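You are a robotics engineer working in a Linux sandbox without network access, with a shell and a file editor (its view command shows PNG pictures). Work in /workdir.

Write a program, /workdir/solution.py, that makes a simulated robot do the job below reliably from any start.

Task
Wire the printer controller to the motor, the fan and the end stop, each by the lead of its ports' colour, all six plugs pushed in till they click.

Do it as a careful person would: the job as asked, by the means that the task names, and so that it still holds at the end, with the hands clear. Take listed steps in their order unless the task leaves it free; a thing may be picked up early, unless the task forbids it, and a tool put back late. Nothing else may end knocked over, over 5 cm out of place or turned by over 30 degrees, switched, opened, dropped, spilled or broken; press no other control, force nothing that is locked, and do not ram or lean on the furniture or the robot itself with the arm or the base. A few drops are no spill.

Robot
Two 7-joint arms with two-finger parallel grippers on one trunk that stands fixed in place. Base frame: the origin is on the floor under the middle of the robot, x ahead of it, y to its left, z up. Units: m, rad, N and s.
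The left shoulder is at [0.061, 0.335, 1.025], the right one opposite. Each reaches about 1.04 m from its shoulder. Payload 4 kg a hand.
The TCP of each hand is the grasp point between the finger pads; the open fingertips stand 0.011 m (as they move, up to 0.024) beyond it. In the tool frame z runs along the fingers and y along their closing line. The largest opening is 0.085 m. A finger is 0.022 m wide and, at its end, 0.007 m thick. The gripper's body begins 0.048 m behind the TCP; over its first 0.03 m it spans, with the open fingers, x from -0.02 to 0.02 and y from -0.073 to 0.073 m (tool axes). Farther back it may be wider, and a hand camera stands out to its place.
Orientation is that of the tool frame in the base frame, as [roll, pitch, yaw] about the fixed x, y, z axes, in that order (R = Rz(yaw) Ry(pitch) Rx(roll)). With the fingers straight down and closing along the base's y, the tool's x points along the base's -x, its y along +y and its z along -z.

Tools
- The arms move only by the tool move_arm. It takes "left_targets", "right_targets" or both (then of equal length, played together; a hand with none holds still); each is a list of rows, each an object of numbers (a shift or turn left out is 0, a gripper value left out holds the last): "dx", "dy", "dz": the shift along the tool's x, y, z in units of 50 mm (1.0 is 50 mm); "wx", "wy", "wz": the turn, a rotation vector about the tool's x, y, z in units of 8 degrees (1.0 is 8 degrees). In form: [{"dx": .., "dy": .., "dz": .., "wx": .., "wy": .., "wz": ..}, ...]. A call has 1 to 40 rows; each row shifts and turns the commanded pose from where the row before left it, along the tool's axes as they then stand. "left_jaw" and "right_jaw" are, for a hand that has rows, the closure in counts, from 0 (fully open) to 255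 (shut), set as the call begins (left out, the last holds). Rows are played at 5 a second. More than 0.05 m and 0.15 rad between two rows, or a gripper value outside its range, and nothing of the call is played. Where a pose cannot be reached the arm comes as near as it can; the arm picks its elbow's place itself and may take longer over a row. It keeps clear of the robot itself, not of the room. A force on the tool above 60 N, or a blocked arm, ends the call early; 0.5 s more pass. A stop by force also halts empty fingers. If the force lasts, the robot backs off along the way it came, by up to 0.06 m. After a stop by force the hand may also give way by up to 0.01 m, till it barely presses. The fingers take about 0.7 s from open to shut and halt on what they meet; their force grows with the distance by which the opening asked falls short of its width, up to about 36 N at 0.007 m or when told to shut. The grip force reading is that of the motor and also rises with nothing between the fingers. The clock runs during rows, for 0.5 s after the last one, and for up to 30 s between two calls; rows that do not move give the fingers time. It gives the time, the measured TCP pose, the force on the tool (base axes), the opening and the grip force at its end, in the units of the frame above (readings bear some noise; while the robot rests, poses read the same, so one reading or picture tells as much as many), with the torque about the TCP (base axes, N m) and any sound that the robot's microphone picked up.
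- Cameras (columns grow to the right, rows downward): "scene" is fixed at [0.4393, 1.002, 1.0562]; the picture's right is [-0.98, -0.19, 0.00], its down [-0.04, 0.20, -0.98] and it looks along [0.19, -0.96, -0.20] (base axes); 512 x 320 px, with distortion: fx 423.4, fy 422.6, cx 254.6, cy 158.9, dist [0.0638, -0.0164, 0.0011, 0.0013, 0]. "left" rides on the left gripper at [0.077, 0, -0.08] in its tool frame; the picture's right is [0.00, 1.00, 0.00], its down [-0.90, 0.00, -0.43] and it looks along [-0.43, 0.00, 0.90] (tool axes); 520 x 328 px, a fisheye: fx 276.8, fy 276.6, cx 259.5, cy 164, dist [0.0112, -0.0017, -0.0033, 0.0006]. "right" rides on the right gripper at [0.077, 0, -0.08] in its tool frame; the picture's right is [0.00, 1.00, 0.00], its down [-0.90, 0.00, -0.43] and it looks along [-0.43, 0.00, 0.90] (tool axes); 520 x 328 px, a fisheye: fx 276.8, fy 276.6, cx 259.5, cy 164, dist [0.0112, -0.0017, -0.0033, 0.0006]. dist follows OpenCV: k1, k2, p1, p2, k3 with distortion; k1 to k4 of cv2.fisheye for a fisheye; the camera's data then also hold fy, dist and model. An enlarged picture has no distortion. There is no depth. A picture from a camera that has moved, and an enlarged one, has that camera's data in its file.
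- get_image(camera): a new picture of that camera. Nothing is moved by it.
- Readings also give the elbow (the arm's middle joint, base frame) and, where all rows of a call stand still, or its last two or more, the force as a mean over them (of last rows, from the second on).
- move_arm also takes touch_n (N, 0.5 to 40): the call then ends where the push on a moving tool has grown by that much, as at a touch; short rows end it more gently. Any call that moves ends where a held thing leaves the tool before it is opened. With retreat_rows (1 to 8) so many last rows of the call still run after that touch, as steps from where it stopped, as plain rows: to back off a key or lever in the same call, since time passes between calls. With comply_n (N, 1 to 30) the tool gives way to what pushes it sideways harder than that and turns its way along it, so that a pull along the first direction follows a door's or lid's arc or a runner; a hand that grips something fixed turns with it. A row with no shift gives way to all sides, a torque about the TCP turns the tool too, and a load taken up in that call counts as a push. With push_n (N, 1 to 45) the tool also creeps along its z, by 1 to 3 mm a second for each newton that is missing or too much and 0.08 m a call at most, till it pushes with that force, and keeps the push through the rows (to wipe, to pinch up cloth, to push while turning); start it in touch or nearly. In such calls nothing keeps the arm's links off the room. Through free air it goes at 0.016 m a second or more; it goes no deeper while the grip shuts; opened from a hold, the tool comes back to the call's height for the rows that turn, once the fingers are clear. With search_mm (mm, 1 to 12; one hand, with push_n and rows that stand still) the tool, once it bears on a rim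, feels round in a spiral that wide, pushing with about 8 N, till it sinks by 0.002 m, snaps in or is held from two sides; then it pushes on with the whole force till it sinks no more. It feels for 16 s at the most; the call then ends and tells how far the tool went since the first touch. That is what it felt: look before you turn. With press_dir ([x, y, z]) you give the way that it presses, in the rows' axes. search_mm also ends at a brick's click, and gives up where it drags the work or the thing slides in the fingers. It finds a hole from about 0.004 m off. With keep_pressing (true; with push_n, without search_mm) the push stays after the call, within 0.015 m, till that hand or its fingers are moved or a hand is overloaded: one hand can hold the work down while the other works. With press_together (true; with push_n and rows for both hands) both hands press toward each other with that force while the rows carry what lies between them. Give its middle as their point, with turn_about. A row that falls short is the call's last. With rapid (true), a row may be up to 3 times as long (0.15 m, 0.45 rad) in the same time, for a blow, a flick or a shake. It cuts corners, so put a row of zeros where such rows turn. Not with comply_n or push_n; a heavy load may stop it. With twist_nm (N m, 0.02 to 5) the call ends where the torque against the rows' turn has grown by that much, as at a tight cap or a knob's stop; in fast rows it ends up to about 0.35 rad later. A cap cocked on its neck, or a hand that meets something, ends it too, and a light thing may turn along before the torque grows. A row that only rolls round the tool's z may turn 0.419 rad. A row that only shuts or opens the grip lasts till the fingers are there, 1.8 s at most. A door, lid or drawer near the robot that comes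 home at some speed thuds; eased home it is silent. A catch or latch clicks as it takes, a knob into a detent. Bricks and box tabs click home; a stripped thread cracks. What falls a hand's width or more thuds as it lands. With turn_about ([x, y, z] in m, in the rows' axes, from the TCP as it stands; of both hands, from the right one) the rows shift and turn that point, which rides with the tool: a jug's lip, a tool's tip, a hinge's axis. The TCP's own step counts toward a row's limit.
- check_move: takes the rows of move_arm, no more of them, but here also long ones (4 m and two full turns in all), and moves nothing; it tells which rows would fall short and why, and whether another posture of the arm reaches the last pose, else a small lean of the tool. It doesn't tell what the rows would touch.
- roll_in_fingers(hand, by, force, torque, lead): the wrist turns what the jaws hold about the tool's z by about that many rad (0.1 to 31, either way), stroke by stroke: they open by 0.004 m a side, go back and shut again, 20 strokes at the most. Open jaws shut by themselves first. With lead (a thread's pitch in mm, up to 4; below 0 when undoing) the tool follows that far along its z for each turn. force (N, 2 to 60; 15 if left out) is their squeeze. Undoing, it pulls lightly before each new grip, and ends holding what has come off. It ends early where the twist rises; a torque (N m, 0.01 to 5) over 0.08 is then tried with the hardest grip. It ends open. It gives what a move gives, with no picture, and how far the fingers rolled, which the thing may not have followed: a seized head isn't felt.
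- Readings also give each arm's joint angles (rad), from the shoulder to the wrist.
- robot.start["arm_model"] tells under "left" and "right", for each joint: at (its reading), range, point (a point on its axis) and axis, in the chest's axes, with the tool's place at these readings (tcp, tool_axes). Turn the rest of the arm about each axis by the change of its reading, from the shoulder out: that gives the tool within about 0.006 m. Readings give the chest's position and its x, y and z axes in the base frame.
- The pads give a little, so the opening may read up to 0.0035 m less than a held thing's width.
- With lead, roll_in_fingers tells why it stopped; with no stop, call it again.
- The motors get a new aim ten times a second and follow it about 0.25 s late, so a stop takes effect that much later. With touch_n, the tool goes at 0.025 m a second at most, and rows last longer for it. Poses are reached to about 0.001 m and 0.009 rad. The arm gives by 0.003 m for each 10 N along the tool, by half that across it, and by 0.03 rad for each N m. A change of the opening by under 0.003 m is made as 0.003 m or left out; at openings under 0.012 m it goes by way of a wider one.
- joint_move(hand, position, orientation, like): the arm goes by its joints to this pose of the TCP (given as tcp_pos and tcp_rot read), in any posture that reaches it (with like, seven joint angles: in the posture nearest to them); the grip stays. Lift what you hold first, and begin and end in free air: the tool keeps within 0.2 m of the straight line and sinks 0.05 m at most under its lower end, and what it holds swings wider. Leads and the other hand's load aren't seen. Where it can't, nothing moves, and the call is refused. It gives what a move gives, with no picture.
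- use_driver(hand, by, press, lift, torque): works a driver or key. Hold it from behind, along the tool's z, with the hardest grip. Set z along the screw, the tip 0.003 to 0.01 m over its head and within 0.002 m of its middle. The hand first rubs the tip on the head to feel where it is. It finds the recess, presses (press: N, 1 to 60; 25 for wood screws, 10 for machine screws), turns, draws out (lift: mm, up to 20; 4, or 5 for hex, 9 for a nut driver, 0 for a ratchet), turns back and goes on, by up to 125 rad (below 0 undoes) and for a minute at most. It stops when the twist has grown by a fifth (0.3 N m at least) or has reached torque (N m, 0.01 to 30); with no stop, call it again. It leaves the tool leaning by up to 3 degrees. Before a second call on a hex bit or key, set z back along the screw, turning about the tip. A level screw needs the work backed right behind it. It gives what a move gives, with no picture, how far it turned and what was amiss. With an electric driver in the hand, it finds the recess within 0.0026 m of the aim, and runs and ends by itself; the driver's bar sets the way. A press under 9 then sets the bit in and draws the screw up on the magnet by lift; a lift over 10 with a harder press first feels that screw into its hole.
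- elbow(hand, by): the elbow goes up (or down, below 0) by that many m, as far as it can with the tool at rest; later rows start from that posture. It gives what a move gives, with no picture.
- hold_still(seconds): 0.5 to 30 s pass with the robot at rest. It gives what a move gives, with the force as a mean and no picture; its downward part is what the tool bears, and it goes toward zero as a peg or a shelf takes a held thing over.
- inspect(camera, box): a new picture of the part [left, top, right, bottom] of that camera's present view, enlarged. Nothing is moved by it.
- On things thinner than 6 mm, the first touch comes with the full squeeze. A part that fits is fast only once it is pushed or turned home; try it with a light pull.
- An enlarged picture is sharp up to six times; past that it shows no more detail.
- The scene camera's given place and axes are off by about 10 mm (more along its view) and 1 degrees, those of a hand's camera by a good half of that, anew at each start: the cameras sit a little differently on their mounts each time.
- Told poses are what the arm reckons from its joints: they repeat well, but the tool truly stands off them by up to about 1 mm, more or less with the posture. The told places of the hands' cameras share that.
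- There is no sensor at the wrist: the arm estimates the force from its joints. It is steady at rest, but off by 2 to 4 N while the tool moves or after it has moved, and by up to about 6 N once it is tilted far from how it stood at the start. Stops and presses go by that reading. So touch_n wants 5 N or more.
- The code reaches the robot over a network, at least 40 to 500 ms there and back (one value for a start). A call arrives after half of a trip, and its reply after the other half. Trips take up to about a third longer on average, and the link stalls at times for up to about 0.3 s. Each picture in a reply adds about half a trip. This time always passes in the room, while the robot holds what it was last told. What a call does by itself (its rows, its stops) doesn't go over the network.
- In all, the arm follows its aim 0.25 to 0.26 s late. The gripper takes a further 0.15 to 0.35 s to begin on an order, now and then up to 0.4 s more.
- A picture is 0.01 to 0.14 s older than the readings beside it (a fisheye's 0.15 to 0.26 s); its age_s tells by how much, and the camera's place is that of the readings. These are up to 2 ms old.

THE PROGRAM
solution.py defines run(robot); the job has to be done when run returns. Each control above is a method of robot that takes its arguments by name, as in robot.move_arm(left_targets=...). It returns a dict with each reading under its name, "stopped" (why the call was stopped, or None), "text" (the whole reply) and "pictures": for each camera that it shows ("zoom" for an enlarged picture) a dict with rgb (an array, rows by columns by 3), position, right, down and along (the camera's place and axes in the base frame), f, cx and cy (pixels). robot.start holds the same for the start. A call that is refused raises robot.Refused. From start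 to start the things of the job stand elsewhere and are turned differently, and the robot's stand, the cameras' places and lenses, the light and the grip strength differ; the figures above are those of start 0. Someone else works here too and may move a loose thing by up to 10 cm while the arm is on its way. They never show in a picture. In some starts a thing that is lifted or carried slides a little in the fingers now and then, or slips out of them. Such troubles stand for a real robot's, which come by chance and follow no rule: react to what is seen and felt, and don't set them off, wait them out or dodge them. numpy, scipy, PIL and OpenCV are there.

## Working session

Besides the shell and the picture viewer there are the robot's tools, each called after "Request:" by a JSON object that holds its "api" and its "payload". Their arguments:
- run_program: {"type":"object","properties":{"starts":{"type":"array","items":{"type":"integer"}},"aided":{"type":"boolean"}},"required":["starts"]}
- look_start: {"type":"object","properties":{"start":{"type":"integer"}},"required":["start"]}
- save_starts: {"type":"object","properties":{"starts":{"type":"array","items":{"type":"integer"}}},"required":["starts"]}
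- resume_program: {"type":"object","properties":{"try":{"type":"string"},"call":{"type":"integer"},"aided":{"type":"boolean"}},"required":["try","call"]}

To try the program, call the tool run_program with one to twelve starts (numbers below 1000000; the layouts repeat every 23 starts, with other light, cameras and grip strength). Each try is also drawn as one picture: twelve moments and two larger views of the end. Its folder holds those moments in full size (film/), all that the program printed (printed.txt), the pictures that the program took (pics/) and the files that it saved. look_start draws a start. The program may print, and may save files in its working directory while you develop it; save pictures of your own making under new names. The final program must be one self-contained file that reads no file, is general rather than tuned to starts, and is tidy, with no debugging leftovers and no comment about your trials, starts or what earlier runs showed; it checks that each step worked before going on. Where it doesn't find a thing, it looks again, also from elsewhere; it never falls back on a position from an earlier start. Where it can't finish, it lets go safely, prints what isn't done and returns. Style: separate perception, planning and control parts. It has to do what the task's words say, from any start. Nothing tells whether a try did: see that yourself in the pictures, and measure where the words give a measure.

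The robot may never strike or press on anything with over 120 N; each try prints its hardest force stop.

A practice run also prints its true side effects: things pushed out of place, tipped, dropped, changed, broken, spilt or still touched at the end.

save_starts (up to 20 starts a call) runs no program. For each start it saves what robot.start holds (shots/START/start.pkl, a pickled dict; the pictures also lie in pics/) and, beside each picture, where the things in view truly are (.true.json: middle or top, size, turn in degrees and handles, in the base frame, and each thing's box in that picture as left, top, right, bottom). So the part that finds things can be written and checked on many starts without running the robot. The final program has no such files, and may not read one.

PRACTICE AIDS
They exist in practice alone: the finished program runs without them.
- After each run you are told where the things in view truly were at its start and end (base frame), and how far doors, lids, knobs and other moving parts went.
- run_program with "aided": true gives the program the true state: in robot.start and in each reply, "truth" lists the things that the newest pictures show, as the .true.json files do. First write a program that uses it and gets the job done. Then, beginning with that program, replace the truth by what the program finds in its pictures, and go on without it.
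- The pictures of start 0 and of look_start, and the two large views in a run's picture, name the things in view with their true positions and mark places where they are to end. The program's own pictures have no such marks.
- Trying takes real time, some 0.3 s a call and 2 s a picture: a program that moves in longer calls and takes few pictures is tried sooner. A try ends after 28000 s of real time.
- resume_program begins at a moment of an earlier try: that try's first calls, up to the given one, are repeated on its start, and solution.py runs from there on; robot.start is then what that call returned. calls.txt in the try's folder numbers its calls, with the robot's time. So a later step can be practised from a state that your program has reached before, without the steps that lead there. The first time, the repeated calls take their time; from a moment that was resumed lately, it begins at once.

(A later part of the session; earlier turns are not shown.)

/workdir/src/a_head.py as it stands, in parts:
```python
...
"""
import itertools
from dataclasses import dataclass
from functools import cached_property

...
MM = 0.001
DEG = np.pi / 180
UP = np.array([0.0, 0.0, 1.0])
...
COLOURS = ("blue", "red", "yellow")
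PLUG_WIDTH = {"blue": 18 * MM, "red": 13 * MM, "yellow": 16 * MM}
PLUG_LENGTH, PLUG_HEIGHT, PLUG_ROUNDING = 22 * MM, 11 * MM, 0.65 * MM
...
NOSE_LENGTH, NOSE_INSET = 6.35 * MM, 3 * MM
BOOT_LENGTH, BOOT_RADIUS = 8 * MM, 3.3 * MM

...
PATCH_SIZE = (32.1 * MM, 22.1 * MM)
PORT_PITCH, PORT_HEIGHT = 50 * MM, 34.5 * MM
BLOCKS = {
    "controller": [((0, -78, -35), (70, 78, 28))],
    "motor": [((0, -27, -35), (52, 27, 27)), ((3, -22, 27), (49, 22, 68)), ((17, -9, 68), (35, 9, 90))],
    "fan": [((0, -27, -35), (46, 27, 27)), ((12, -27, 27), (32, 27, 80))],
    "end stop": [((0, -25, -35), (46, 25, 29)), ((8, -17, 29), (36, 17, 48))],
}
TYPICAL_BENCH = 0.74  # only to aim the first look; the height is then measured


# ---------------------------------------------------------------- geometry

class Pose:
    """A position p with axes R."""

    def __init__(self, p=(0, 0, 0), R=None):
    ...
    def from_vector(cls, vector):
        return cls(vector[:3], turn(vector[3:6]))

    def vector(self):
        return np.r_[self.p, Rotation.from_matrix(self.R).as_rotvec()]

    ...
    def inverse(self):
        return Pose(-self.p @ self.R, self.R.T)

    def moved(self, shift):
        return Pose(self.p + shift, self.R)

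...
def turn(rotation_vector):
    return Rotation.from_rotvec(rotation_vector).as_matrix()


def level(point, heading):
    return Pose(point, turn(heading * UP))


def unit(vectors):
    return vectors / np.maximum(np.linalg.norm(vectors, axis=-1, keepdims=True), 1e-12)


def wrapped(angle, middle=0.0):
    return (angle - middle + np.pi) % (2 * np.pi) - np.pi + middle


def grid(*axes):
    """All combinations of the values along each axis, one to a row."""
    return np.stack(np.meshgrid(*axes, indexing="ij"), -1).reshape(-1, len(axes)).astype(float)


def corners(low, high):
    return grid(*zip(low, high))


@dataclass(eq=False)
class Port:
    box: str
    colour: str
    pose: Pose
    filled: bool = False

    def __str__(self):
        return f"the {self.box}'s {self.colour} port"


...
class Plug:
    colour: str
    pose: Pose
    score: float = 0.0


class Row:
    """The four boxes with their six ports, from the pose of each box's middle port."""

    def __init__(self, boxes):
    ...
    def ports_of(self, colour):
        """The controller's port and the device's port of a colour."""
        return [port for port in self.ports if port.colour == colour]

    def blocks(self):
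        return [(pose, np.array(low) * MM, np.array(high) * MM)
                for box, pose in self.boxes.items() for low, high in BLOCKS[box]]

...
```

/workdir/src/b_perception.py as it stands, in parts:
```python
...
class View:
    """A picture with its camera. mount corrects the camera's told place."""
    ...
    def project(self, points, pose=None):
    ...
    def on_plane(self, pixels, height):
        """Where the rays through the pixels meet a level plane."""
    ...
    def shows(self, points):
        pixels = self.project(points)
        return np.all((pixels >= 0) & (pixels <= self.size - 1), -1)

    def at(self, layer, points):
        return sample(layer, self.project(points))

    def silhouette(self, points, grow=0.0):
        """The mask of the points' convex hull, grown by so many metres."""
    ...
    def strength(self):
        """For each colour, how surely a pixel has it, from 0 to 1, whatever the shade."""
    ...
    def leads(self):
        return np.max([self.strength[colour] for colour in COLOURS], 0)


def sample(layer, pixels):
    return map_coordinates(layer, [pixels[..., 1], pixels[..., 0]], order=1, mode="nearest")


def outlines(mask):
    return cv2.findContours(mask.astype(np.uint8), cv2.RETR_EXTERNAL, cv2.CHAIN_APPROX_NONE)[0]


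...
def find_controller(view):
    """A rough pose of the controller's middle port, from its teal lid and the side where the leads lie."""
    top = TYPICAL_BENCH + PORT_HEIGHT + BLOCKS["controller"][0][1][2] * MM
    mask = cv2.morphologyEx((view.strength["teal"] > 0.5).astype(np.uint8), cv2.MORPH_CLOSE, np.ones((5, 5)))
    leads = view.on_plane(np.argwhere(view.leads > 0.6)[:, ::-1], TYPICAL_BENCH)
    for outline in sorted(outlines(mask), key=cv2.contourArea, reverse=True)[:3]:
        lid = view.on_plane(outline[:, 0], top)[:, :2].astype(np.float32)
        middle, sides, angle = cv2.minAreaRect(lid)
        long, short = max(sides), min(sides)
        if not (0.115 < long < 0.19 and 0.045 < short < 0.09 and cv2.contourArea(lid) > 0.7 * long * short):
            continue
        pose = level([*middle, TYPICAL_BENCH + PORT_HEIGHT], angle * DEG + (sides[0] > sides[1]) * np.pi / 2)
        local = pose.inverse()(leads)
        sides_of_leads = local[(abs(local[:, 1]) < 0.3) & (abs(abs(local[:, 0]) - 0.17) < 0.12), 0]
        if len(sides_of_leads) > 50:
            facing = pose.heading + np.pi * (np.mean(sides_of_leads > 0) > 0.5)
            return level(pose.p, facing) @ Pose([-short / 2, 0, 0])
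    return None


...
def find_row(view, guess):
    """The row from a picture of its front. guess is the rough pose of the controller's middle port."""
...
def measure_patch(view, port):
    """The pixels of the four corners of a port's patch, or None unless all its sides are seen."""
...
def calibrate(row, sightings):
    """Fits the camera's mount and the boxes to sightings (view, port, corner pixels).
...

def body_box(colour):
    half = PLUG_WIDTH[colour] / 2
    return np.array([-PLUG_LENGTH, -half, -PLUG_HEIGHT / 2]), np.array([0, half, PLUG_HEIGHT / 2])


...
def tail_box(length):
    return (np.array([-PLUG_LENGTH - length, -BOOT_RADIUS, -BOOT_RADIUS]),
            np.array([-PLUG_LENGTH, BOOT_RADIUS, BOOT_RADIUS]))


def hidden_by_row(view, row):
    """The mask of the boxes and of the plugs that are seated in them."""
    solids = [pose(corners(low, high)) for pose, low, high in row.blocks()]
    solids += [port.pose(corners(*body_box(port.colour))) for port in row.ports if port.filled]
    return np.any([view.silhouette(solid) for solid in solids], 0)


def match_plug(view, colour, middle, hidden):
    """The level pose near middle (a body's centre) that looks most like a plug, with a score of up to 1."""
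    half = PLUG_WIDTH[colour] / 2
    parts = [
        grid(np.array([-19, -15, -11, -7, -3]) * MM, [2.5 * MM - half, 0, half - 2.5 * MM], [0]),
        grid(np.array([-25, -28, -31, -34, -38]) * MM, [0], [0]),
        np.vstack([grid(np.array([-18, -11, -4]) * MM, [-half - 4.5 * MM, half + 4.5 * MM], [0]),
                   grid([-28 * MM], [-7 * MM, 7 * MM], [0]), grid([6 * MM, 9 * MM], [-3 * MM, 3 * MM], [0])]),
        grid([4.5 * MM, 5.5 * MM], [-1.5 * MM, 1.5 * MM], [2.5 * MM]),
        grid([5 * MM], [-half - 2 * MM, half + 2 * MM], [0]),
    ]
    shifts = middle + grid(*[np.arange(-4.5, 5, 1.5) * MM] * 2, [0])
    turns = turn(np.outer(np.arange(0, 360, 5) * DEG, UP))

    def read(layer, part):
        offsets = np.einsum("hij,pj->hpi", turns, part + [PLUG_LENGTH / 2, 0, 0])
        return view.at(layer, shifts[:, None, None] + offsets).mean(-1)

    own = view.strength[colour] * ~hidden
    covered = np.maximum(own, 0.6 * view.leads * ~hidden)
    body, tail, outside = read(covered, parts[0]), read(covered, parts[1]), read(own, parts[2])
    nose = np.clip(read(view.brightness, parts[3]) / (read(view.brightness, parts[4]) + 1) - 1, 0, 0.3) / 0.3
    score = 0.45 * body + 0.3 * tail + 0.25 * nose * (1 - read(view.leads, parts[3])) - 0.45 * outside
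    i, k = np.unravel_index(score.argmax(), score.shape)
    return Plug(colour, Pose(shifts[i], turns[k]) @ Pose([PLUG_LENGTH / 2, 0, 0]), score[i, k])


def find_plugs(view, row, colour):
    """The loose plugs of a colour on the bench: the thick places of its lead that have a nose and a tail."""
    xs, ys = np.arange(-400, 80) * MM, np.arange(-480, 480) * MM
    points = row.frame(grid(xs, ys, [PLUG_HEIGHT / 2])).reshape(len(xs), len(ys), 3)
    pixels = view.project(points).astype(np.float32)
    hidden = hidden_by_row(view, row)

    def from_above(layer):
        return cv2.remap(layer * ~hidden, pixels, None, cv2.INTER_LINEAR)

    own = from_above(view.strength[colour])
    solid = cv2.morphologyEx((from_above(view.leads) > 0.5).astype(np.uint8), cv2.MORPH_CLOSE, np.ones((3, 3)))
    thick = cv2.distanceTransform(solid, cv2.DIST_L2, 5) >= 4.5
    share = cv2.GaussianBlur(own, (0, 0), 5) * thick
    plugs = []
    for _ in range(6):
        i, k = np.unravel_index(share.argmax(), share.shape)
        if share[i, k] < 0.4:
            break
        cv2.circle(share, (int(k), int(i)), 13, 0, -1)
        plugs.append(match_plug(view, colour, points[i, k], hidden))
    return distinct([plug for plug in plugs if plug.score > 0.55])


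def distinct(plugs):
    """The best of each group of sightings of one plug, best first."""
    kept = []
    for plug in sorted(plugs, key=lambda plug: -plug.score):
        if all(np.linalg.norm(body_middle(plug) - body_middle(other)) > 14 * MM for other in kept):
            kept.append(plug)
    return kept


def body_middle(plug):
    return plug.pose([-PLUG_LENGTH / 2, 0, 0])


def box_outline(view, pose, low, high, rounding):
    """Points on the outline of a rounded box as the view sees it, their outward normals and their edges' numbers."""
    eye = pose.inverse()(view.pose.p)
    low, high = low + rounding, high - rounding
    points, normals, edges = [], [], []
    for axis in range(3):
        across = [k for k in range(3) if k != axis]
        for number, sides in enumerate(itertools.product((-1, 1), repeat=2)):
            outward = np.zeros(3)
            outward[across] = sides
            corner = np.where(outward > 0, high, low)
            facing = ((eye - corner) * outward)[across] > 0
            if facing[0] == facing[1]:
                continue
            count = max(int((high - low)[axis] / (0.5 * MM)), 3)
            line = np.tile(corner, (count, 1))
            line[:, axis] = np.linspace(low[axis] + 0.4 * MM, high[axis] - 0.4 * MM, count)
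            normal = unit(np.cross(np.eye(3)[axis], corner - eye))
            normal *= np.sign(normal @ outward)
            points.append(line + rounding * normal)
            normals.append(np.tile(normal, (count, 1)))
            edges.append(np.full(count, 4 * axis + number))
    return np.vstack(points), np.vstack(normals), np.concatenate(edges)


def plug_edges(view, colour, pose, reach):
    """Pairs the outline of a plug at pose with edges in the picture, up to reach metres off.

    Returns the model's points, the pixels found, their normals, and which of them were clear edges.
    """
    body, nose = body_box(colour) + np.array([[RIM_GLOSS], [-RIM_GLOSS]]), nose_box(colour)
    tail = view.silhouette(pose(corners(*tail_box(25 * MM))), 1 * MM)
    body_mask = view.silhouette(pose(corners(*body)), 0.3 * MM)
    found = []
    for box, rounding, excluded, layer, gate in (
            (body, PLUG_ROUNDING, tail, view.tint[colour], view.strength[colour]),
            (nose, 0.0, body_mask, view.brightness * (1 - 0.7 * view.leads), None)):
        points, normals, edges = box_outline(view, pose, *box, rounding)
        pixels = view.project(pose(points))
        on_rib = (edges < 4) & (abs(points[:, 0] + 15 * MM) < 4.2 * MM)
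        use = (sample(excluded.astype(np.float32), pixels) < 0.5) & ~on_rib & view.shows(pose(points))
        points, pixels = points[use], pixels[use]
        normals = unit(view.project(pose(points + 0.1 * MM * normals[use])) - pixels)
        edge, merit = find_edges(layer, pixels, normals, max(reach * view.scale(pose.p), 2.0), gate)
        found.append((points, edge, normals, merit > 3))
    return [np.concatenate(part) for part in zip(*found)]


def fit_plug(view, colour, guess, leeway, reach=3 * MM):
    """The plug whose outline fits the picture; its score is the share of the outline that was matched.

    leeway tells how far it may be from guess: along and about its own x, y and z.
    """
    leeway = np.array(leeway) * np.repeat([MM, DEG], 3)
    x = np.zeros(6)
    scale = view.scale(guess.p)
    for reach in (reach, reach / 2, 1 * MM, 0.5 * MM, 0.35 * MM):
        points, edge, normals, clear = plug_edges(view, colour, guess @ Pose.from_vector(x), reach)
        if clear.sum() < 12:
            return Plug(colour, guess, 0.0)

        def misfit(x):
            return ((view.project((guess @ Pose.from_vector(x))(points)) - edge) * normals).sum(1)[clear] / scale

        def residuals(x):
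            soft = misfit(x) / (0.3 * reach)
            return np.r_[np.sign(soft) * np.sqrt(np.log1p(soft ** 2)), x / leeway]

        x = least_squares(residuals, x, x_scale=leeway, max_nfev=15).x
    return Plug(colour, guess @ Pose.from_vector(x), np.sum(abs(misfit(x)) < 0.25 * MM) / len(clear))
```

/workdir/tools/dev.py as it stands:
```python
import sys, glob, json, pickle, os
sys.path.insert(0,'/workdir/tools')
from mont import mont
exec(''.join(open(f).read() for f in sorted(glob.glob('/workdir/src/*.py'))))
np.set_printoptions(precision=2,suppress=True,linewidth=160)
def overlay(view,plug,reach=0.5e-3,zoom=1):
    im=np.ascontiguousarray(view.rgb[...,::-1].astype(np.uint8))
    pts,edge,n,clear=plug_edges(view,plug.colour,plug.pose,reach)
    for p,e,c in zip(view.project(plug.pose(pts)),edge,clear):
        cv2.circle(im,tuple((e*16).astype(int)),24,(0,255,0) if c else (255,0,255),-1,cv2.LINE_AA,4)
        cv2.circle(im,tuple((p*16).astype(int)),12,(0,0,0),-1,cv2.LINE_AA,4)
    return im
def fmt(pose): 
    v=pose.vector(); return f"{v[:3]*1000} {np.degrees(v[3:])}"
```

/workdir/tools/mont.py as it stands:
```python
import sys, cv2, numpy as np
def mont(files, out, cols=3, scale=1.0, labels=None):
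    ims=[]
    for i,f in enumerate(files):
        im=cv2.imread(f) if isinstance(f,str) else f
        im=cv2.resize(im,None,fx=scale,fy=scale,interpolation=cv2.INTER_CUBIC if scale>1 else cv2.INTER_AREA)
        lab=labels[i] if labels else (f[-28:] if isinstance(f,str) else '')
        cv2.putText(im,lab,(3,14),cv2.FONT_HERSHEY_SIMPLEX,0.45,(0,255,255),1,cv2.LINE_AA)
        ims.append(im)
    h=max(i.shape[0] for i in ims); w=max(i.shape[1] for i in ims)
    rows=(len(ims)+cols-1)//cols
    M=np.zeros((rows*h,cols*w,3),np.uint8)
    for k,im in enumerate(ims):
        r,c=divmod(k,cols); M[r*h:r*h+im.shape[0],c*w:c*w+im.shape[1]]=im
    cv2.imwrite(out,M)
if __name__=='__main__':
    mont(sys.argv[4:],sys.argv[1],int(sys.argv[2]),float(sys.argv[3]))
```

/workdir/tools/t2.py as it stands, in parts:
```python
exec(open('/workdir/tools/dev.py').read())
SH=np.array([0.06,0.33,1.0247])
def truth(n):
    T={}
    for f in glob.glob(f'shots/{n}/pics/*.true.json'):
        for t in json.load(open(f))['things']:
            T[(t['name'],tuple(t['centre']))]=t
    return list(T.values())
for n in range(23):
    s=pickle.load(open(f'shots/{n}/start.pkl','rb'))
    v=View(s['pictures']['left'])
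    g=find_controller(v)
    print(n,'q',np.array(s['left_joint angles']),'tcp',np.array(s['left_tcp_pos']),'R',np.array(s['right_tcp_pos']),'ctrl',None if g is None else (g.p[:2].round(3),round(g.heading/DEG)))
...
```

View /workdir/view/a.png

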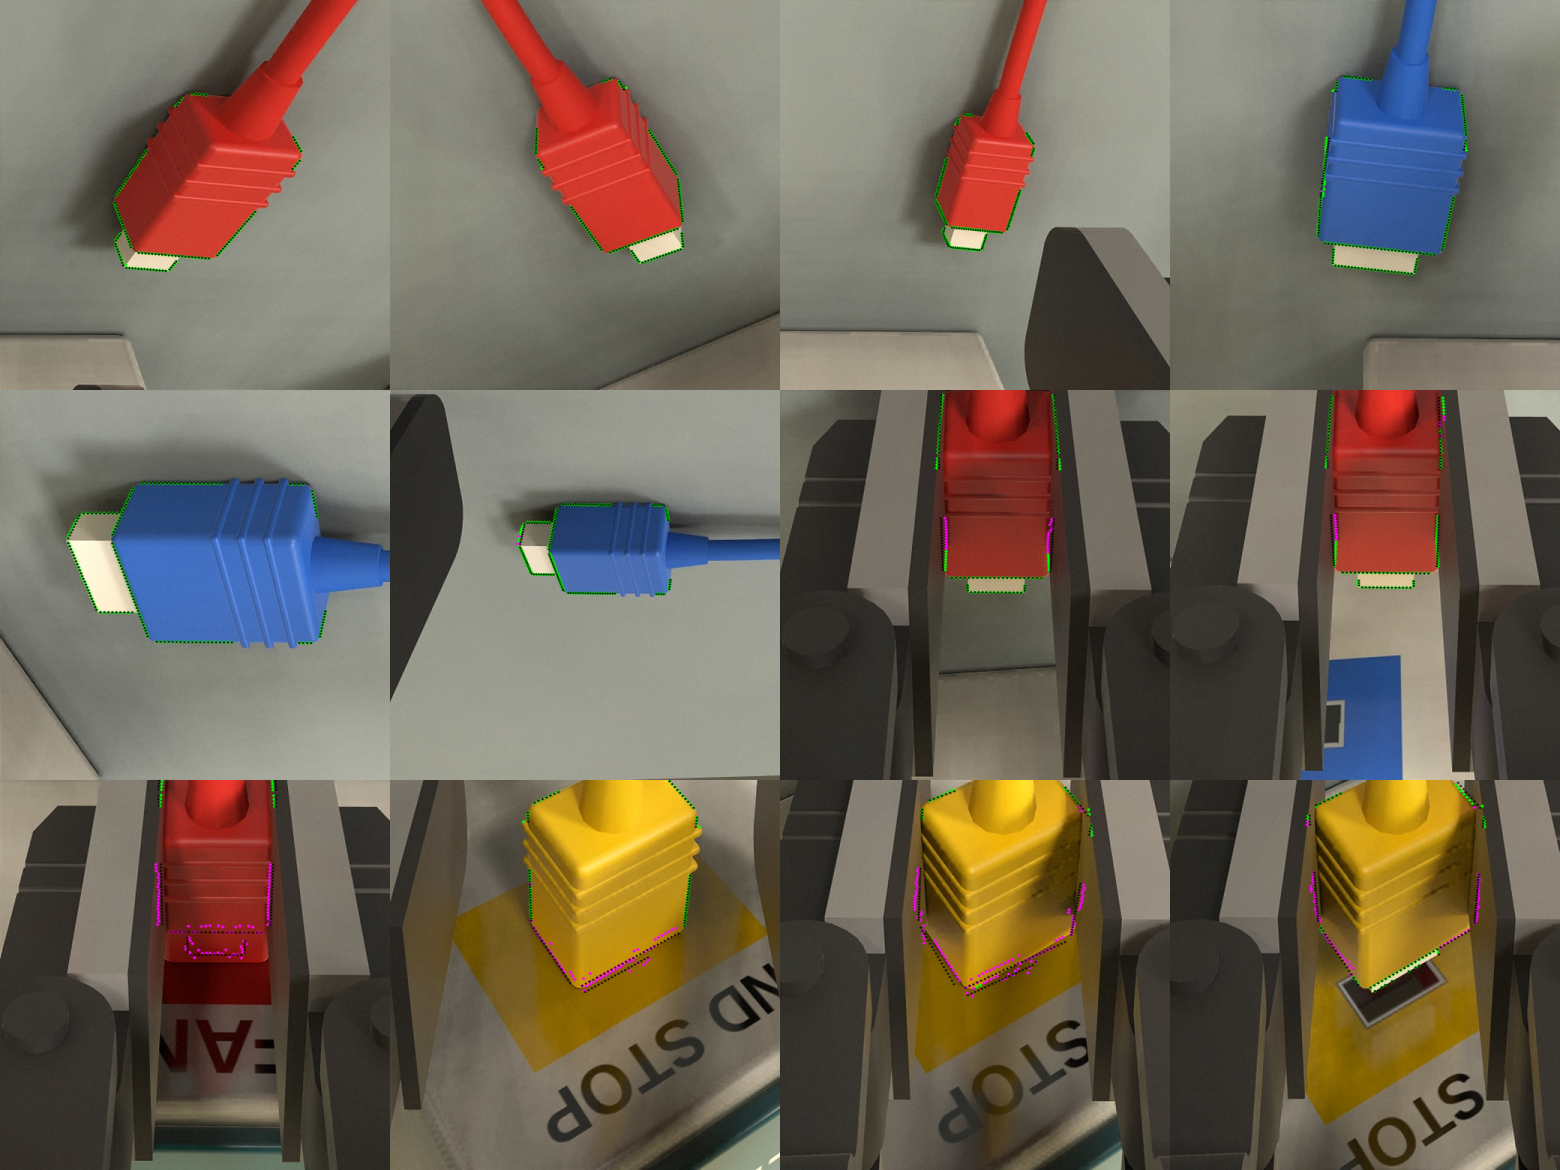

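```bash
cd /workdir && python3 - <<'EOF'
import pickle, numpy as np
s=pickle.load(open('shots/5/start.pkl','rb'))
print(s.keys()); print(np.array(s['arm_model']['left']['range'])); print(np.array(s['arm_model']['left']['point'])); print({k:v for k,v in s['pictures']['left'].items() if k!='rgb'})
EOF
cat runs/009_start2/calls.txt | cut -c1-220 | head -20; cut -c1-260 runs/009_start2/out.txt | tail -32; cat runs/009_start2/printed.txt | cut -c1-300 | tail
```

```text
dict_keys(['stopped', 'text', 'clock', 'left_tcp_pos', 'left_tcp_rot', 'left_force', 'left_wrist_torque', 'left_opening', 'left_finger_force', 'left_joint angles', 'left_elbow', 'right_tcp_pos', 'right_tcp_rot', 'right_force', 'right_wrist_torque', 'right_opening', 'right_finger_force', 'right_joint angles', 'right_elbow', 'chest position', 'chest axes', 'pictures', 'arm_model'])
[[-3.05433  3.05433]
 [-2.19911  2.19911]
 [-3.05433  3.05433]
 [ 0.03491  2.53073]
 [-3.05433  3.05433]
 [-2.04204  2.04204]
 [-3.05433  3.05433]]
[[ 0.06    0.33   -0.1284]
 [ 0.0555  0.327   0.    ]
 [ 0.0887  0.2655  0.1985]
 [ 0.1305  0.2026  0.395 ]
 [ 0.3072  0.3134  0.3946]
 [ 0.3954  0.3721  0.3955]
 [ 0.3958  0.372   0.2281]]
{'position': array([0.3195, 0.3716, 1.1911]), 'right': array([0.0014, 1.    , 0.0012]), 'down': array([ 0.9019, -0.0019,  0.4318]), 'along': array([ 4.318e-01,  6.000e-04, -9.019e-01]), 'f': 276.8, 'cx': 259.5, 'cy': 164.0, 'fy': 276.6, 'dist': array([ 0.0112, -0.0017, -0.0033,  0.0006]), 'model': 'fisheye', 'age_s': 0.185}
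1 5.1 s move_arm
2 20.9 s joint_move
3 25.0 s move_arm
4 26.8 s move_arm
5 28.1 s move_arm
6 30.4 s move_arm
7 32.1 s move_arm
8 34.3 s move_arm
9 36.0 s move_arm
10 37.4 s move_arm
11 39.0 s move_arm
12 40.5 s move_arm
13 42.1 s move_arm
14 43.6 s move_arm
15 45.1 s move_arm
16 45.4 s get_image
17 45.7 s inspect
18 48.0 s move_arm
19 49.3 s move_arm
20 51.0 s move_arm
push t 73.7 p [720.8, 226.3, 796.1] rot [169.9, 11.6, 178.0] F [-6.8, -1.6, 1.5] o 0.0155 42.5
push t 75.2 p [721.0, 226.3, 796.2] rot [169.9, 11.2, 178.1] F [-14.1, -1.3, 3.7] o 0.0155 42.5
push t 76.7 p [721.2, 226.2, 796.4] rot [169.8, 10.8, 178.3] F [-19.0, -0.1, 5.2] o 0.0155 42.7
push t 78.2 p [721.5, 226.2, 796.5] rot [169.9, 10.5, 178.4] F [-26.5, -0.5, 8.6] o 0.0155 43.1
push t 79.8 p [721.7, 226.2, 796.6] rot [170.0, 10.0, 178.5] F [-28.5, -0.4, 9.7] o 0.0155 42.8
back t 82.6 p [718.7, 226.5, 795.5] rot [169.8, 12.1, 177.9] F [0.8, -2.2, 1.0] o 0.0155 43.1
 t 84.2 p [707.8, 230.9, 795.4] rot [-179.8, 11.7, 180.0] F [0.5, -1.9, 0.1] o 0.0155 42.4
 t 85.9 p [717.9, 230.5, 796.0] rot [-180.0, 12.1, 179.9] F [1.0, -1.4, 0.0] o 0.0155 43.4
 t 87.2 p [718.7, 230.8, 796.4] rot [-180.0, 12.1, 179.9] F [1.2, -1.2, -0.1] o 0.0155 42.6
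ROLL 0 seated tcp would be [0.72731993 0.23062331 0.79611278]
push t 88.8 p [719.9, 230.4, 796.3] rot [-180.0, 12.0, 179.9] F [-1.9, -1.4, 0.6] o 0.0155 43.1
push t 90.3 p [721.4, 230.1, 796.5] rot [-180.0, 11.7, 179.9] F [-6.6, -0.9, 2.4] o 0.0155 42.6
push t 91.8 p [721.6, 229.9, 796.7] rot [179.9, 11.2, -179.9] F [-12.7, -1.3, 4.7] o 0.0155 42.4
push t 93.4 p [721.8, 229.9, 796.8] rot [179.9, 10.9, -179.9] F [-18.1, -1.2, 6.1] o 0.0155 42.9
push t 94.9 p [727.1, 229.9, 796.2] rot [179.9, 11.0, -180.0] F [-15.3, -1.4, 4.2] o 0.0155 42.8 heard: snap
relax t 97.2 p [726.9, 230.0, 795.9] rot [179.9, 11.7, -180.0] F [-4.1, -2.5, 1.0] o 0.0155 43.4
jaw 150 t 99.9 p [726.8, 230.0, 795.9] rot [179.9, 11.7, -180.0] F [0.2, -1.4, -0.1] o 0.0352 0.0
 t 103.0 p [731.9, 224.1, 785.5] rot [146.4, 10.4, 173.6] F [1.1, -0.8, 1.3] o 0.0352 0.1
 t 104.3 p [730.2, 224.4, 783.8] rot [146.4, 10.0, 173.5] F [0.1, -1.3, 1.6] o 0.0352 0.0
jaw 255 t 107.4 p [730.1, 224.3, 783.7] rot [146.4, 10.0, 173.5] F [0.0, -1.6, 1.3] o 0.0189 42.5
pull t 109.7 p [730.0, 224.3, 783.6] rot [146.4, 10.3, 173.3] F [7.8, -1.0, 1.6] o 0.0189 42.4
pull t 111.3 p [730.0, 224.4, 783.5] rot [146.4, 10.4, 173.1] F [12.4, -0.6, 1.6] o 0.0189 42.4
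pull t 112.8 p [725.7, 224.4, 783.2] rot [146.4, 10.4, 173.1] F [10.2, -1.6, 1.4] o 0.0189 43.1
pull t 114.3 p [718.4, 223.8, 783.8] rot [146.4, 10.0, 173.5] F [-0.5, -0.7, 2.2] o 0.0189 42.9 heard: pop
still t 135.8 p [718.3, 223.8, 783.7] rot [146.4, 10.0, 173.5] F [-0.5, -0.6, 2.1] o 0.0189 43.1
 t 137.9 p [721.4, 225.0, 783.8] rot [146.4, 10.0, 173.5] F [-0.4, 0.7, 2.6] o 0.0189 42.9
 t 139.3 p [721.2, 224.0, 783.8] rot [146.4, 10.0, 173.0] F [-0.2, 0.3, 2.0] o 0.0189 42.7
push t 140.8 p [723.3, 223.7, 783.5] rot [146.4, 9.9, 173.0] F [-2.2, -1.1, 1.7] o 0.0189 43.2
push t 142.3 p [724.5, 223.7, 783.5] rot [146.4, 9.8, 173.1] F [-6.1, -1.1, 1.5] o 0.0189 43.2
push t 143.9 p [725.8, 223.9, 783.6] rot [146.4, 9.6, 173.3] F [-10.8, -1.2, 2.8] o 0.0189 42.7
push t 145.4 p [728.5, 224.0, 783.8] rot [146.4, 9.5, 173.4] F [-12.0, -1.1, 2.2] o 0.0189 43.0
push t 147.0 p [730.2, 224.3, 783.7] rot [146.4, 9.6, 173.3] F [-14.0, -1.4, 3.0] o 0.0189 43.2 heard: snap
```

```bash
cd /workdir && python3 - <<'EOF'
s=open('src/a_head.py').read()
s=s.replace("50 * MM, 34.5 * MM","50 * MM, 33.8 * MM")
s=s.replace("from functools import cached_property","from functools import cached_property, lru_cache")
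s=s.replace("""TYPICAL_BENCH = 0.74  # only to aim the first look; the height is then measured
""","""TYPICAL_BENCH = 0.74  # only to aim the first look; the height is then measured

# The left arm.
SHOULDER = np.array([0.06, 0.33, 1.025])
WRIST_BEHIND_TCP, TIPS_BEYOND_TCP = 0.3095, 24 * MM
EASY_REACH, FULL_REACH = 0.715, 0.728  # from the shoulder to the wrist
FULL_OPENING, FINGER_WIDTH, FINGER_THICKNESS = 85.2 * MM, 22 * MM, 7.5 * MM
""")
old=s[s.index("    def blocks(self):"):]
new='''    def blocks(self, without=None):
        """The boxes and the seated plugs, each as a pose with a low and a high corner."""
        blocks = [(pose, np.array(low) * MM, np.array(high) * MM)
                  for box, pose in self.boxes.items() for low, high in BLOCKS[box]]
        return blocks + [(port.pose, *body_box(port.colour)) for port in self.ports
                         if port.filled and port is not without]

    def clearance(self, points, without=None):
        """The least distance from any of the points to a block."""
        gaps = []
        for pose, low, high in self.blocks(without):
            local = pose.inverse()(points)
            gaps.append(np.linalg.norm(local - np.clip(local, low, high), axis=-1).min())
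        return min(gaps)


'''
s=s.replace(old,new)
b=open('src/b_perception.py').read()
i=b.index("def body_box"); j=b.index("def hidden_by_row")
boxes=b[i:j]
b=b[:i]+b[j:]
s=s.replace("@dataclass(eq=False)\nclass Port:",boxes+"@dataclass(eq=False)\nclass Port:")
i=b.index("def body_middle"); j=b.index("def box_outline")
b=b[:i]+b[j:]
b=b.replace("body_middle(plug) - body_middle(other)","plug.middle - other.middle")
s=s.replace("""    score: float = 0.0
""","""    score: float = 0.0

    @property
    def middle(self):
        return self.pose([-PLUG_LENGTH / 2, 0, 0])
""")
b=b.replace('''    solids = [pose(corners(low, high)) for pose, low, high in row.blocks()]
    solids += [port.pose(corners(*body_box(port.colour))) for port in row.ports if port.filled]
    return np.any([view.silhouette(solid) for solid in solids], 0)
''','''    return np.any([view.silhouette(pose(corners(low, high))) for pose, low, high in row.blocks()], 0)
''')
b=b.replace('''    for outline in sorted(outlines(mask), key=cv2.contourArea, reverse=True)[:3]:
        lid = view.on_plane(outline[:, 0], top)[:, :2].astype(np.float32)
''','''    for outline in sorted(outlines(mask), key=cv2.contourArea, reverse=True)[:3]:
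        lid = cv2.convexHull(view.on_plane(outline[:, 0], top)[:, :2].astype(np.float32))
''')
b=b.replace('''def plug_edges(view, colour, pose, reach):
    """Pairs the outline of a plug at pose with edges in the picture, up to reach metres off.

''','''def plug_edges(view, colour, pose, reach, usable=None):
    """Pairs the outline of a plug at pose with edges in the picture, up to reach metres off.

    usable tells of points in space whether an edge may be sought there.
''')
b=b.replace('''        points, pixels = points[use], pixels[use]
''','''        if usable:
            use &= usable(pose(points))
        points, pixels = points[use], pixels[use]
''')
b=b.replace("def fit_plug(view, colour, guess, leeway, reach=3 * MM):","def fit_plug(view, colour, guess, leeway, reach=3 * MM, usable=None):")
b=b.replace("guess @ Pose.from_vector(x), reach)\n        if clear","guess @ Pose.from_vector(x), reach, usable)\n        if clear")
open('src/a_head.py','w').write(s); open('src/b_perception.py','w').write(b)
EOF
python3 tools/t2.py | grep ctrl | sed 's/.*ctrl//' | tr '\n' ' '
```

```text
 None  (array([0.62, 0.35]), 90)  (array([0.74, 0.29]), -1)  (array([0.61, 0.35]), 89)  (array([0.75, 0.3 ]), -4)  (array([0.61, 0.25]), 90)  None  None  (array([0.61, 0.3 ]), 89)  (array([0.61, 0.25]), 90)  (array([0.62, 0.36]), 90)  None  None  (array([0.61, 0.25]), 91)  None  None  (array([0.61, 0.26]), 90)  (array([0.62, 0.36]), 90)  (array([0.62, 0.25]), 89)  (array([0.61, 0.35]), 91)  None  (array([0.62, 0.25]), 90)  (array([0.62, 0.31]), 90) 
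```

```bash
cd /workdir && python3 - <<'EOF'
b=open('src/b_perception.py').read()
old=b[b.index("def find_plugs"):b.index("def distinct")]
new='''def bench_points(row, height):
    """A millimetre grid over the bench in front of the row."""
    xs, ys = np.arange(-400, 120) * MM, np.arange(-500, 500) * MM
    return row.frame(grid(xs, ys, [height])).reshape(len(xs), len(ys), 3)


def from_above(view, layers, points):
    pixels = view.project(points).astype(np.float32)
    return [cv2.remap(layer, pixels, None, cv2.INTER_LINEAR) for layer in layers]


def find_plugs(view, row):
    """The loose plugs on the bench: the thick places of the leads that have a nose and a tail."""
    hidden = hidden_by_row(view, row)
    points = bench_points(row, PLUG_HEIGHT / 2)
    maps = from_above(view, [view.strength[colour] * ~hidden for colour in COLOURS], points)
    solid = cv2.morphologyEx((sum(maps) > 0.5).astype(np.uint8), cv2.MORPH_CLOSE, np.ones((3, 3)))
    thick = cv2.distanceTransform(solid, cv2.DIST_L2, 5) >= 4.5
    plugs = []
    for colour, own in zip(COLOURS, maps):
        share = cv2.GaussianBlur(own, (0, 0), 5) * thick
        for _ in range(6):
            i, k = np.unravel_index(share.argmax(), share.shape)
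            if share[i, k] < 0.4:
                break
            cv2.circle(share, (int(k), int(i)), 13, 0, -1)
            plugs.append(match_plug(view, colour, points[i, k], hidden))
    return [plug for plug in plugs if plug.score > 0.55 and not in_a_port(plug, view, row)]


def in_a_port(plug, view, row):
    """Whether what was taken for a loose plug is the boot of a seated one."""
    return any(sample(view.silhouette(port.pose(corners(*tail_box(15 * MM))), 3 * MM), view.project([plug.middle]))
               for port in row.ports_of(plug.colour) if port.filled)


def find_cable(view, row, colour):
    """Level poses along the straight stretches of a lead's cable, each with x along the cable."""
    points = bench_points(row, CABLE_WIDTH / 2)
    own, = from_above(view, [view.strength[colour] * ~hidden_by_row(view, row)], points)
    cells = points[own > 0.5]
    poses = []
    for cell in cells[::7]:
        near = cells[np.linalg.norm(cells - cell, axis=1) < 11 * MM]
        middle = near.mean(0)
        if len(near) < 30 or any(np.linalg.norm(middle - pose.p) < 10 * MM for pose in poses):
            continue
        _, spread, axes = np.linalg.svd(near - middle, full_matrices=False)
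        along, across = spread[:2] / np.sqrt(len(near))
        if along > 5.5 * MM and across < 2 * MM:
            poses.append(level(middle, np.arctan2(axes[0, 1], axes[0, 0])))
    return poses


def other_leads(view, row, plug):
    """Where the picture shows any lead but the plug and the first stretch of its cable."""
    own = view.silhouette(plug.pose(corners(*body_box(plug.colour))), 1.5 * MM)
    own |= view.silhouette(plug.pose(corners(*tail_box(10 * MM))), 1.5 * MM)
    behind = view.silhouette(plug.pose(corners([-60 * MM, -9 * MM, -4 * MM], [-PLUG_LENGTH, 9 * MM, 2 * MM])))
    layers = [view.strength[colour] * ~(behind & (colour == plug.colour)) for colour in COLOURS]
    return np.max(layers, 0) * ~own * ~hidden_by_row(view, row)


'''
b=b.replace(old,new)
b=b.replace("""        if all(np.linalg.norm(plug.middle - other.middle) > 14 * MM for other in kept):
""","""        if all(np.linalg.norm(plug.middle - other.middle) > 14 * MM for other in kept if other.colour == plug.colour):
""")
b=b.replace('''    return map_coordinates(layer, [pixels''','''    return map_coordinates(np.asarray(layer, np.float32), [pixels''')
b=b.replace("sample(excluded.astype(np.float32), pixels)","sample(excluded, pixels)")
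b+='''
def locate_on_bench(view, row, guess):
    """The plug on the bench near guess, from a close picture, or None."""
    rough = [plug for plug in find_plugs(view, row) if plug.colour == guess.colour]
    if not rough:
        return None
    plug = min(rough, key=lambda plug: np.linalg.norm(plug.middle - guess.middle))
    plug = fit_plug(view, plug.colour, plug.pose, (3, 3, 0.5, 1.5, 1.5, 8))
    return plug if plug.score > 0.4 else None


def locate_in_hand(view, hand, opening, colour, held, leeway):
    """The plug between the pads, in the hand's frame, by those of its edges that stand free of them."""
    plug = fit_plug(view, colour, hand @ held, leeway, 4 * MM,
                    usable=lambda points: abs(hand.inverse()(points)[:, 1]) < opening / 2 - 1 * MM)
    return Plug(colour, hand.inverse() @ plug.pose, plug.score)


'''
open('src/b_perception.py','w').write(b)
s=open('src/a_head.py').read()
s=s.replace("BOOT_LENGTH, BOOT_RADIUS = 8 * MM, 3.3 * MM","BOOT_RADIUS, CABLE_WIDTH = 3.3 * MM, 4 * MM")
s=s.replace("""    colour: str
    pose: Pose
    score: float = 0.0
""","""    colour: str
    pose: Pose
    score: float = 0.0
    view: object = None  # the picture in which it was found
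""")
open('src/a_head.py','w').write(s)
b=open('src/b_perception.py').read()
b=b.replace("Pose([PLUG_LENGTH / 2, 0, 0]), score[i, k])","Pose([PLUG_LENGTH / 2, 0, 0]), score[i, k], view)")
b=b.replace("return Plug(colour, guess, 0.0)","return Plug(colour, guess, 0.0, view)")
b=b.replace("< 0.25 * MM) / len(clear))","< 0.25 * MM) / len(clear), view)")
open('src/b_perception.py','w').write(b)
EOF
cat > src/c_planning.py <<'EOF'
# ---------------------------------------------------------------- planning

APPROACH = 40 * MM  # the last stretch to a grip runs along the fingers
STANDOFF = 20 * MM  # from a port to the front of a plug that is about to go in
UPRIGHT = Pose([-16.5 * MM, 0, 0])  # where the fingers' middle line crosses a plug that is to be pushed in
LEAN = 12 * DEG  # keeps the knuckles off the boxes


def hand_axes(heading=0.0, lean=0.0, roll=0.0):
    """Fingers down with the camera behind them. lean tips them toward the heading, roll to its left."""
    return turn(heading * UP) @ turn([roll, 0, 0]) @ turn([0, -lean, 0]) @ np.diag([-1.0, 1.0, -1.0])


def withdrawn(hand, distance):
    return hand @ Pose([0, 0, -distance])


def stretch(hand):
    return np.linalg.norm(withdrawn(hand, WRIST_BEHIND_TCP).p - SHOULDER)


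def within_reach(hand, pivot):
    """The hand, tilted about the pivot toward the shoulder as far as the arm's length calls for."""
    axis = unit(np.cross(UP, SHOULDER - pivot))
    for angle in np.arange(60) * DEG:
        tilted = Pose(pivot, turn(angle * axis)) @ hand.moved(-pivot)
        if stretch(tilted) < EASY_REACH:
            break
    return tilted


def viewing_pose(camera, target, heading, slant, distance):
    """The hand's pose for a look at target along a ray that slants from the vertical toward heading."""
    axes = hand_axes(heading, slant - 15 * DEG)
    eye = target - distance * hand_axes(heading, slant)[:, 2]
    return within_reach(Pose(eye - axes @ camera.p, axes), target)


@lru_cache
def hand_surface(opening):
    """Points on the fingers, the gripper's body and the camera, in the tool frame."""
    pad, half = FINGER_WIDTH / 2 / MM, opening / 2 / MM
    behind_tips = [0, 34, 40, 50, 88, 102, 130, 200]
    deep = [pad, pad, 20, 20, 20, 38, 40, 45]
    wide = [half + 8, half + 8, half + 20, half + 32, max(half + 32, 65), max(half + 32, 65), 50, 45]
    side = np.linspace(-1, 1, 13)
    ring = np.vstack([grid(side, [-1, 1]), grid([-1, 1], side)])
    levels = [np.c_[ring * [np.interp(d, behind_tips, deep), np.interp(d, behind_tips, wide)],
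                    np.full(len(ring), TIPS_BEYOND_TCP / MM - d)] for d in range(0, 200, 6)]
    camera = grid(np.linspace(45, 105, 5), np.linspace(-25, 25, 5), np.linspace(-125, -68, 5))
    return np.vstack([*levels, camera]) * MM


def fingertips(opening):
    return grid([-FINGER_WIDTH / 2, FINGER_WIDTH / 2],
                np.array([-1, 1]) * (opening / 2 + FINGER_THICKNESS), [TIPS_BEYOND_TCP])


def room_for(row, hands, opening, without=None):
    """The least gap between the hand, at any of these poses, and the row."""
    surface = hand_surface(round(opening, 3))
    return row.clearance(np.vstack([hand(surface) for hand in hands]), without)


def between(start, end, step, angle=0.1):
    """Evenly spaced poses from start (left out) to end, no more than step or angle apart."""
    rotation = Rotation.from_matrix(start.R.T @ end.R).as_rotvec()
    count = int(max(np.linalg.norm(end.p - start.p) / step, np.linalg.norm(rotation) / angle)) + 1
    return [Pose(start.p + share * (end.p - start.p), start.R @ turn(share * rotation))
            for share in np.arange(1, count + 1) / count]


def route(row, start, goal, opening):
    """Waypoints up, across and down to goal, on the lowest way that clears the row and the seated leads."""
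    for height in row.bench + np.array([0.095, 0.125, 0.16, 0.2]):
        over = [hand.moved(max(height - hand.p[2], 0) * UP) for hand in (start, goal)]
        over = [within_reach(hand, hand([0, 0, TIPS_BEYOND_TCP])) for hand in over]
        if room_for(row, between(*over, 15 * MM), opening) > 10 * MM:
            break
    return [*over, goal]


# Grips.

@dataclass(frozen=True)
class Style:
    """A way to take hold of something on the bench."""
    back: float  # from the front of the plug to the fingers' middle line
    lean: float
    roll: float
    gap: float  # beside each pad before closing
    height: float  # of the fingertips over the bench
    cost: float
    square: bool = False  # whether a plug so held can be pushed into a port

    def opening(self, width, height):
        return width * np.cos(self.roll) + height * abs(np.sin(self.roll)) + 2 * self.gap

    def hand(self, thing, opening, bench):
        hand = thing @ Pose([-self.back, 0, 0], hand_axes(0, self.lean, self.roll))
        lowest = hand(fingertips(opening))[:, 2].min()
        return withdrawn(hand, (lowest - bench - self.height) / hand.R[2, 2])


SQUARE_STYLES = [Style(back * MM, lean * DEG, 0, gap * MM, 1 * MM,
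                       0.02 * (lean - 12) + 0.05 * (back - 16.5) + 0.1 * (5 - gap), True)
                 for back, lean, gap in itertools.product((16.5, 19), (12, 18, 25), (5, 2.5))]
AWKWARD_STYLES = [Style(back * MM, lean * DEG, roll * DEG, 3 * MM, height * MM,
                        2 + 0.02 * abs(back - 11) + 0.02 * abs(lean) + 0.05 * abs(roll) + 0.1 * height)
                  for back, lean, roll, height in itertools.product(
                      (11, 4, -2, 18, 25), (0, -10, 12, 25), (0, 8, -8, 13, -13, 17, -17, 20, -20, 23, -23), (0, 5))
                  if not (roll and height)]
PLUG_STYLES = sorted(SQUARE_STYLES + AWKWARD_STYLES, key=lambda style: style.cost)
CABLE_STYLES = [Style(0, lean * DEG, 0, 5 * MM, 0, 4 + 0.02 * lean) for lean in (0, 12, 25)]


@dataclass
class Grip:
    style: Style
    hand: Pose
    opening: float
    cost: float


def grips_on(thing, width, height, styles, row, view, obstacles):
    """The grips on a thing at a level pose that the arm can reach, each with its cost.

    obstacles marks the pixels of the view on which no fingertip should come down.
    """
    for style in styles:
        opening = style.opening(width, height)
        hand = style.hand(thing, opening, row.bench)
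        if max(stretch(hand), stretch(withdrawn(hand, APPROACH))) > FULL_REACH:
            continue
        sideways = np.linspace(width / 2 + 2 * MM, opening / 2 + FINGER_THICKNESS + 1 * MM, 8)
        swept = thing(grid(np.linspace(-12, 12, 17) * MM - style.back, np.r_[-sideways, sideways], [0]))
        clutter = np.mean(view.at(obstacles, swept) > 0.5)
        yield Grip(style, hand, opening, style.cost + clutter * (15 if style.height > CABLE_WIDTH else 100))


def is_clear(row, grip):
    way = [withdrawn(grip.hand, distance) for distance in (0, APPROACH / 2, APPROACH)]
    return room_for(row, way, grip.opening) > 3 * MM


def can_insert(row, port, held):
    """Whether the hand can seat a plug that it holds at the pose held."""
    seated = port.pose @ held.inverse()
    waiting = port.pose @ Pose([-STANDOFF, 0, 0]) @ held.inverse()
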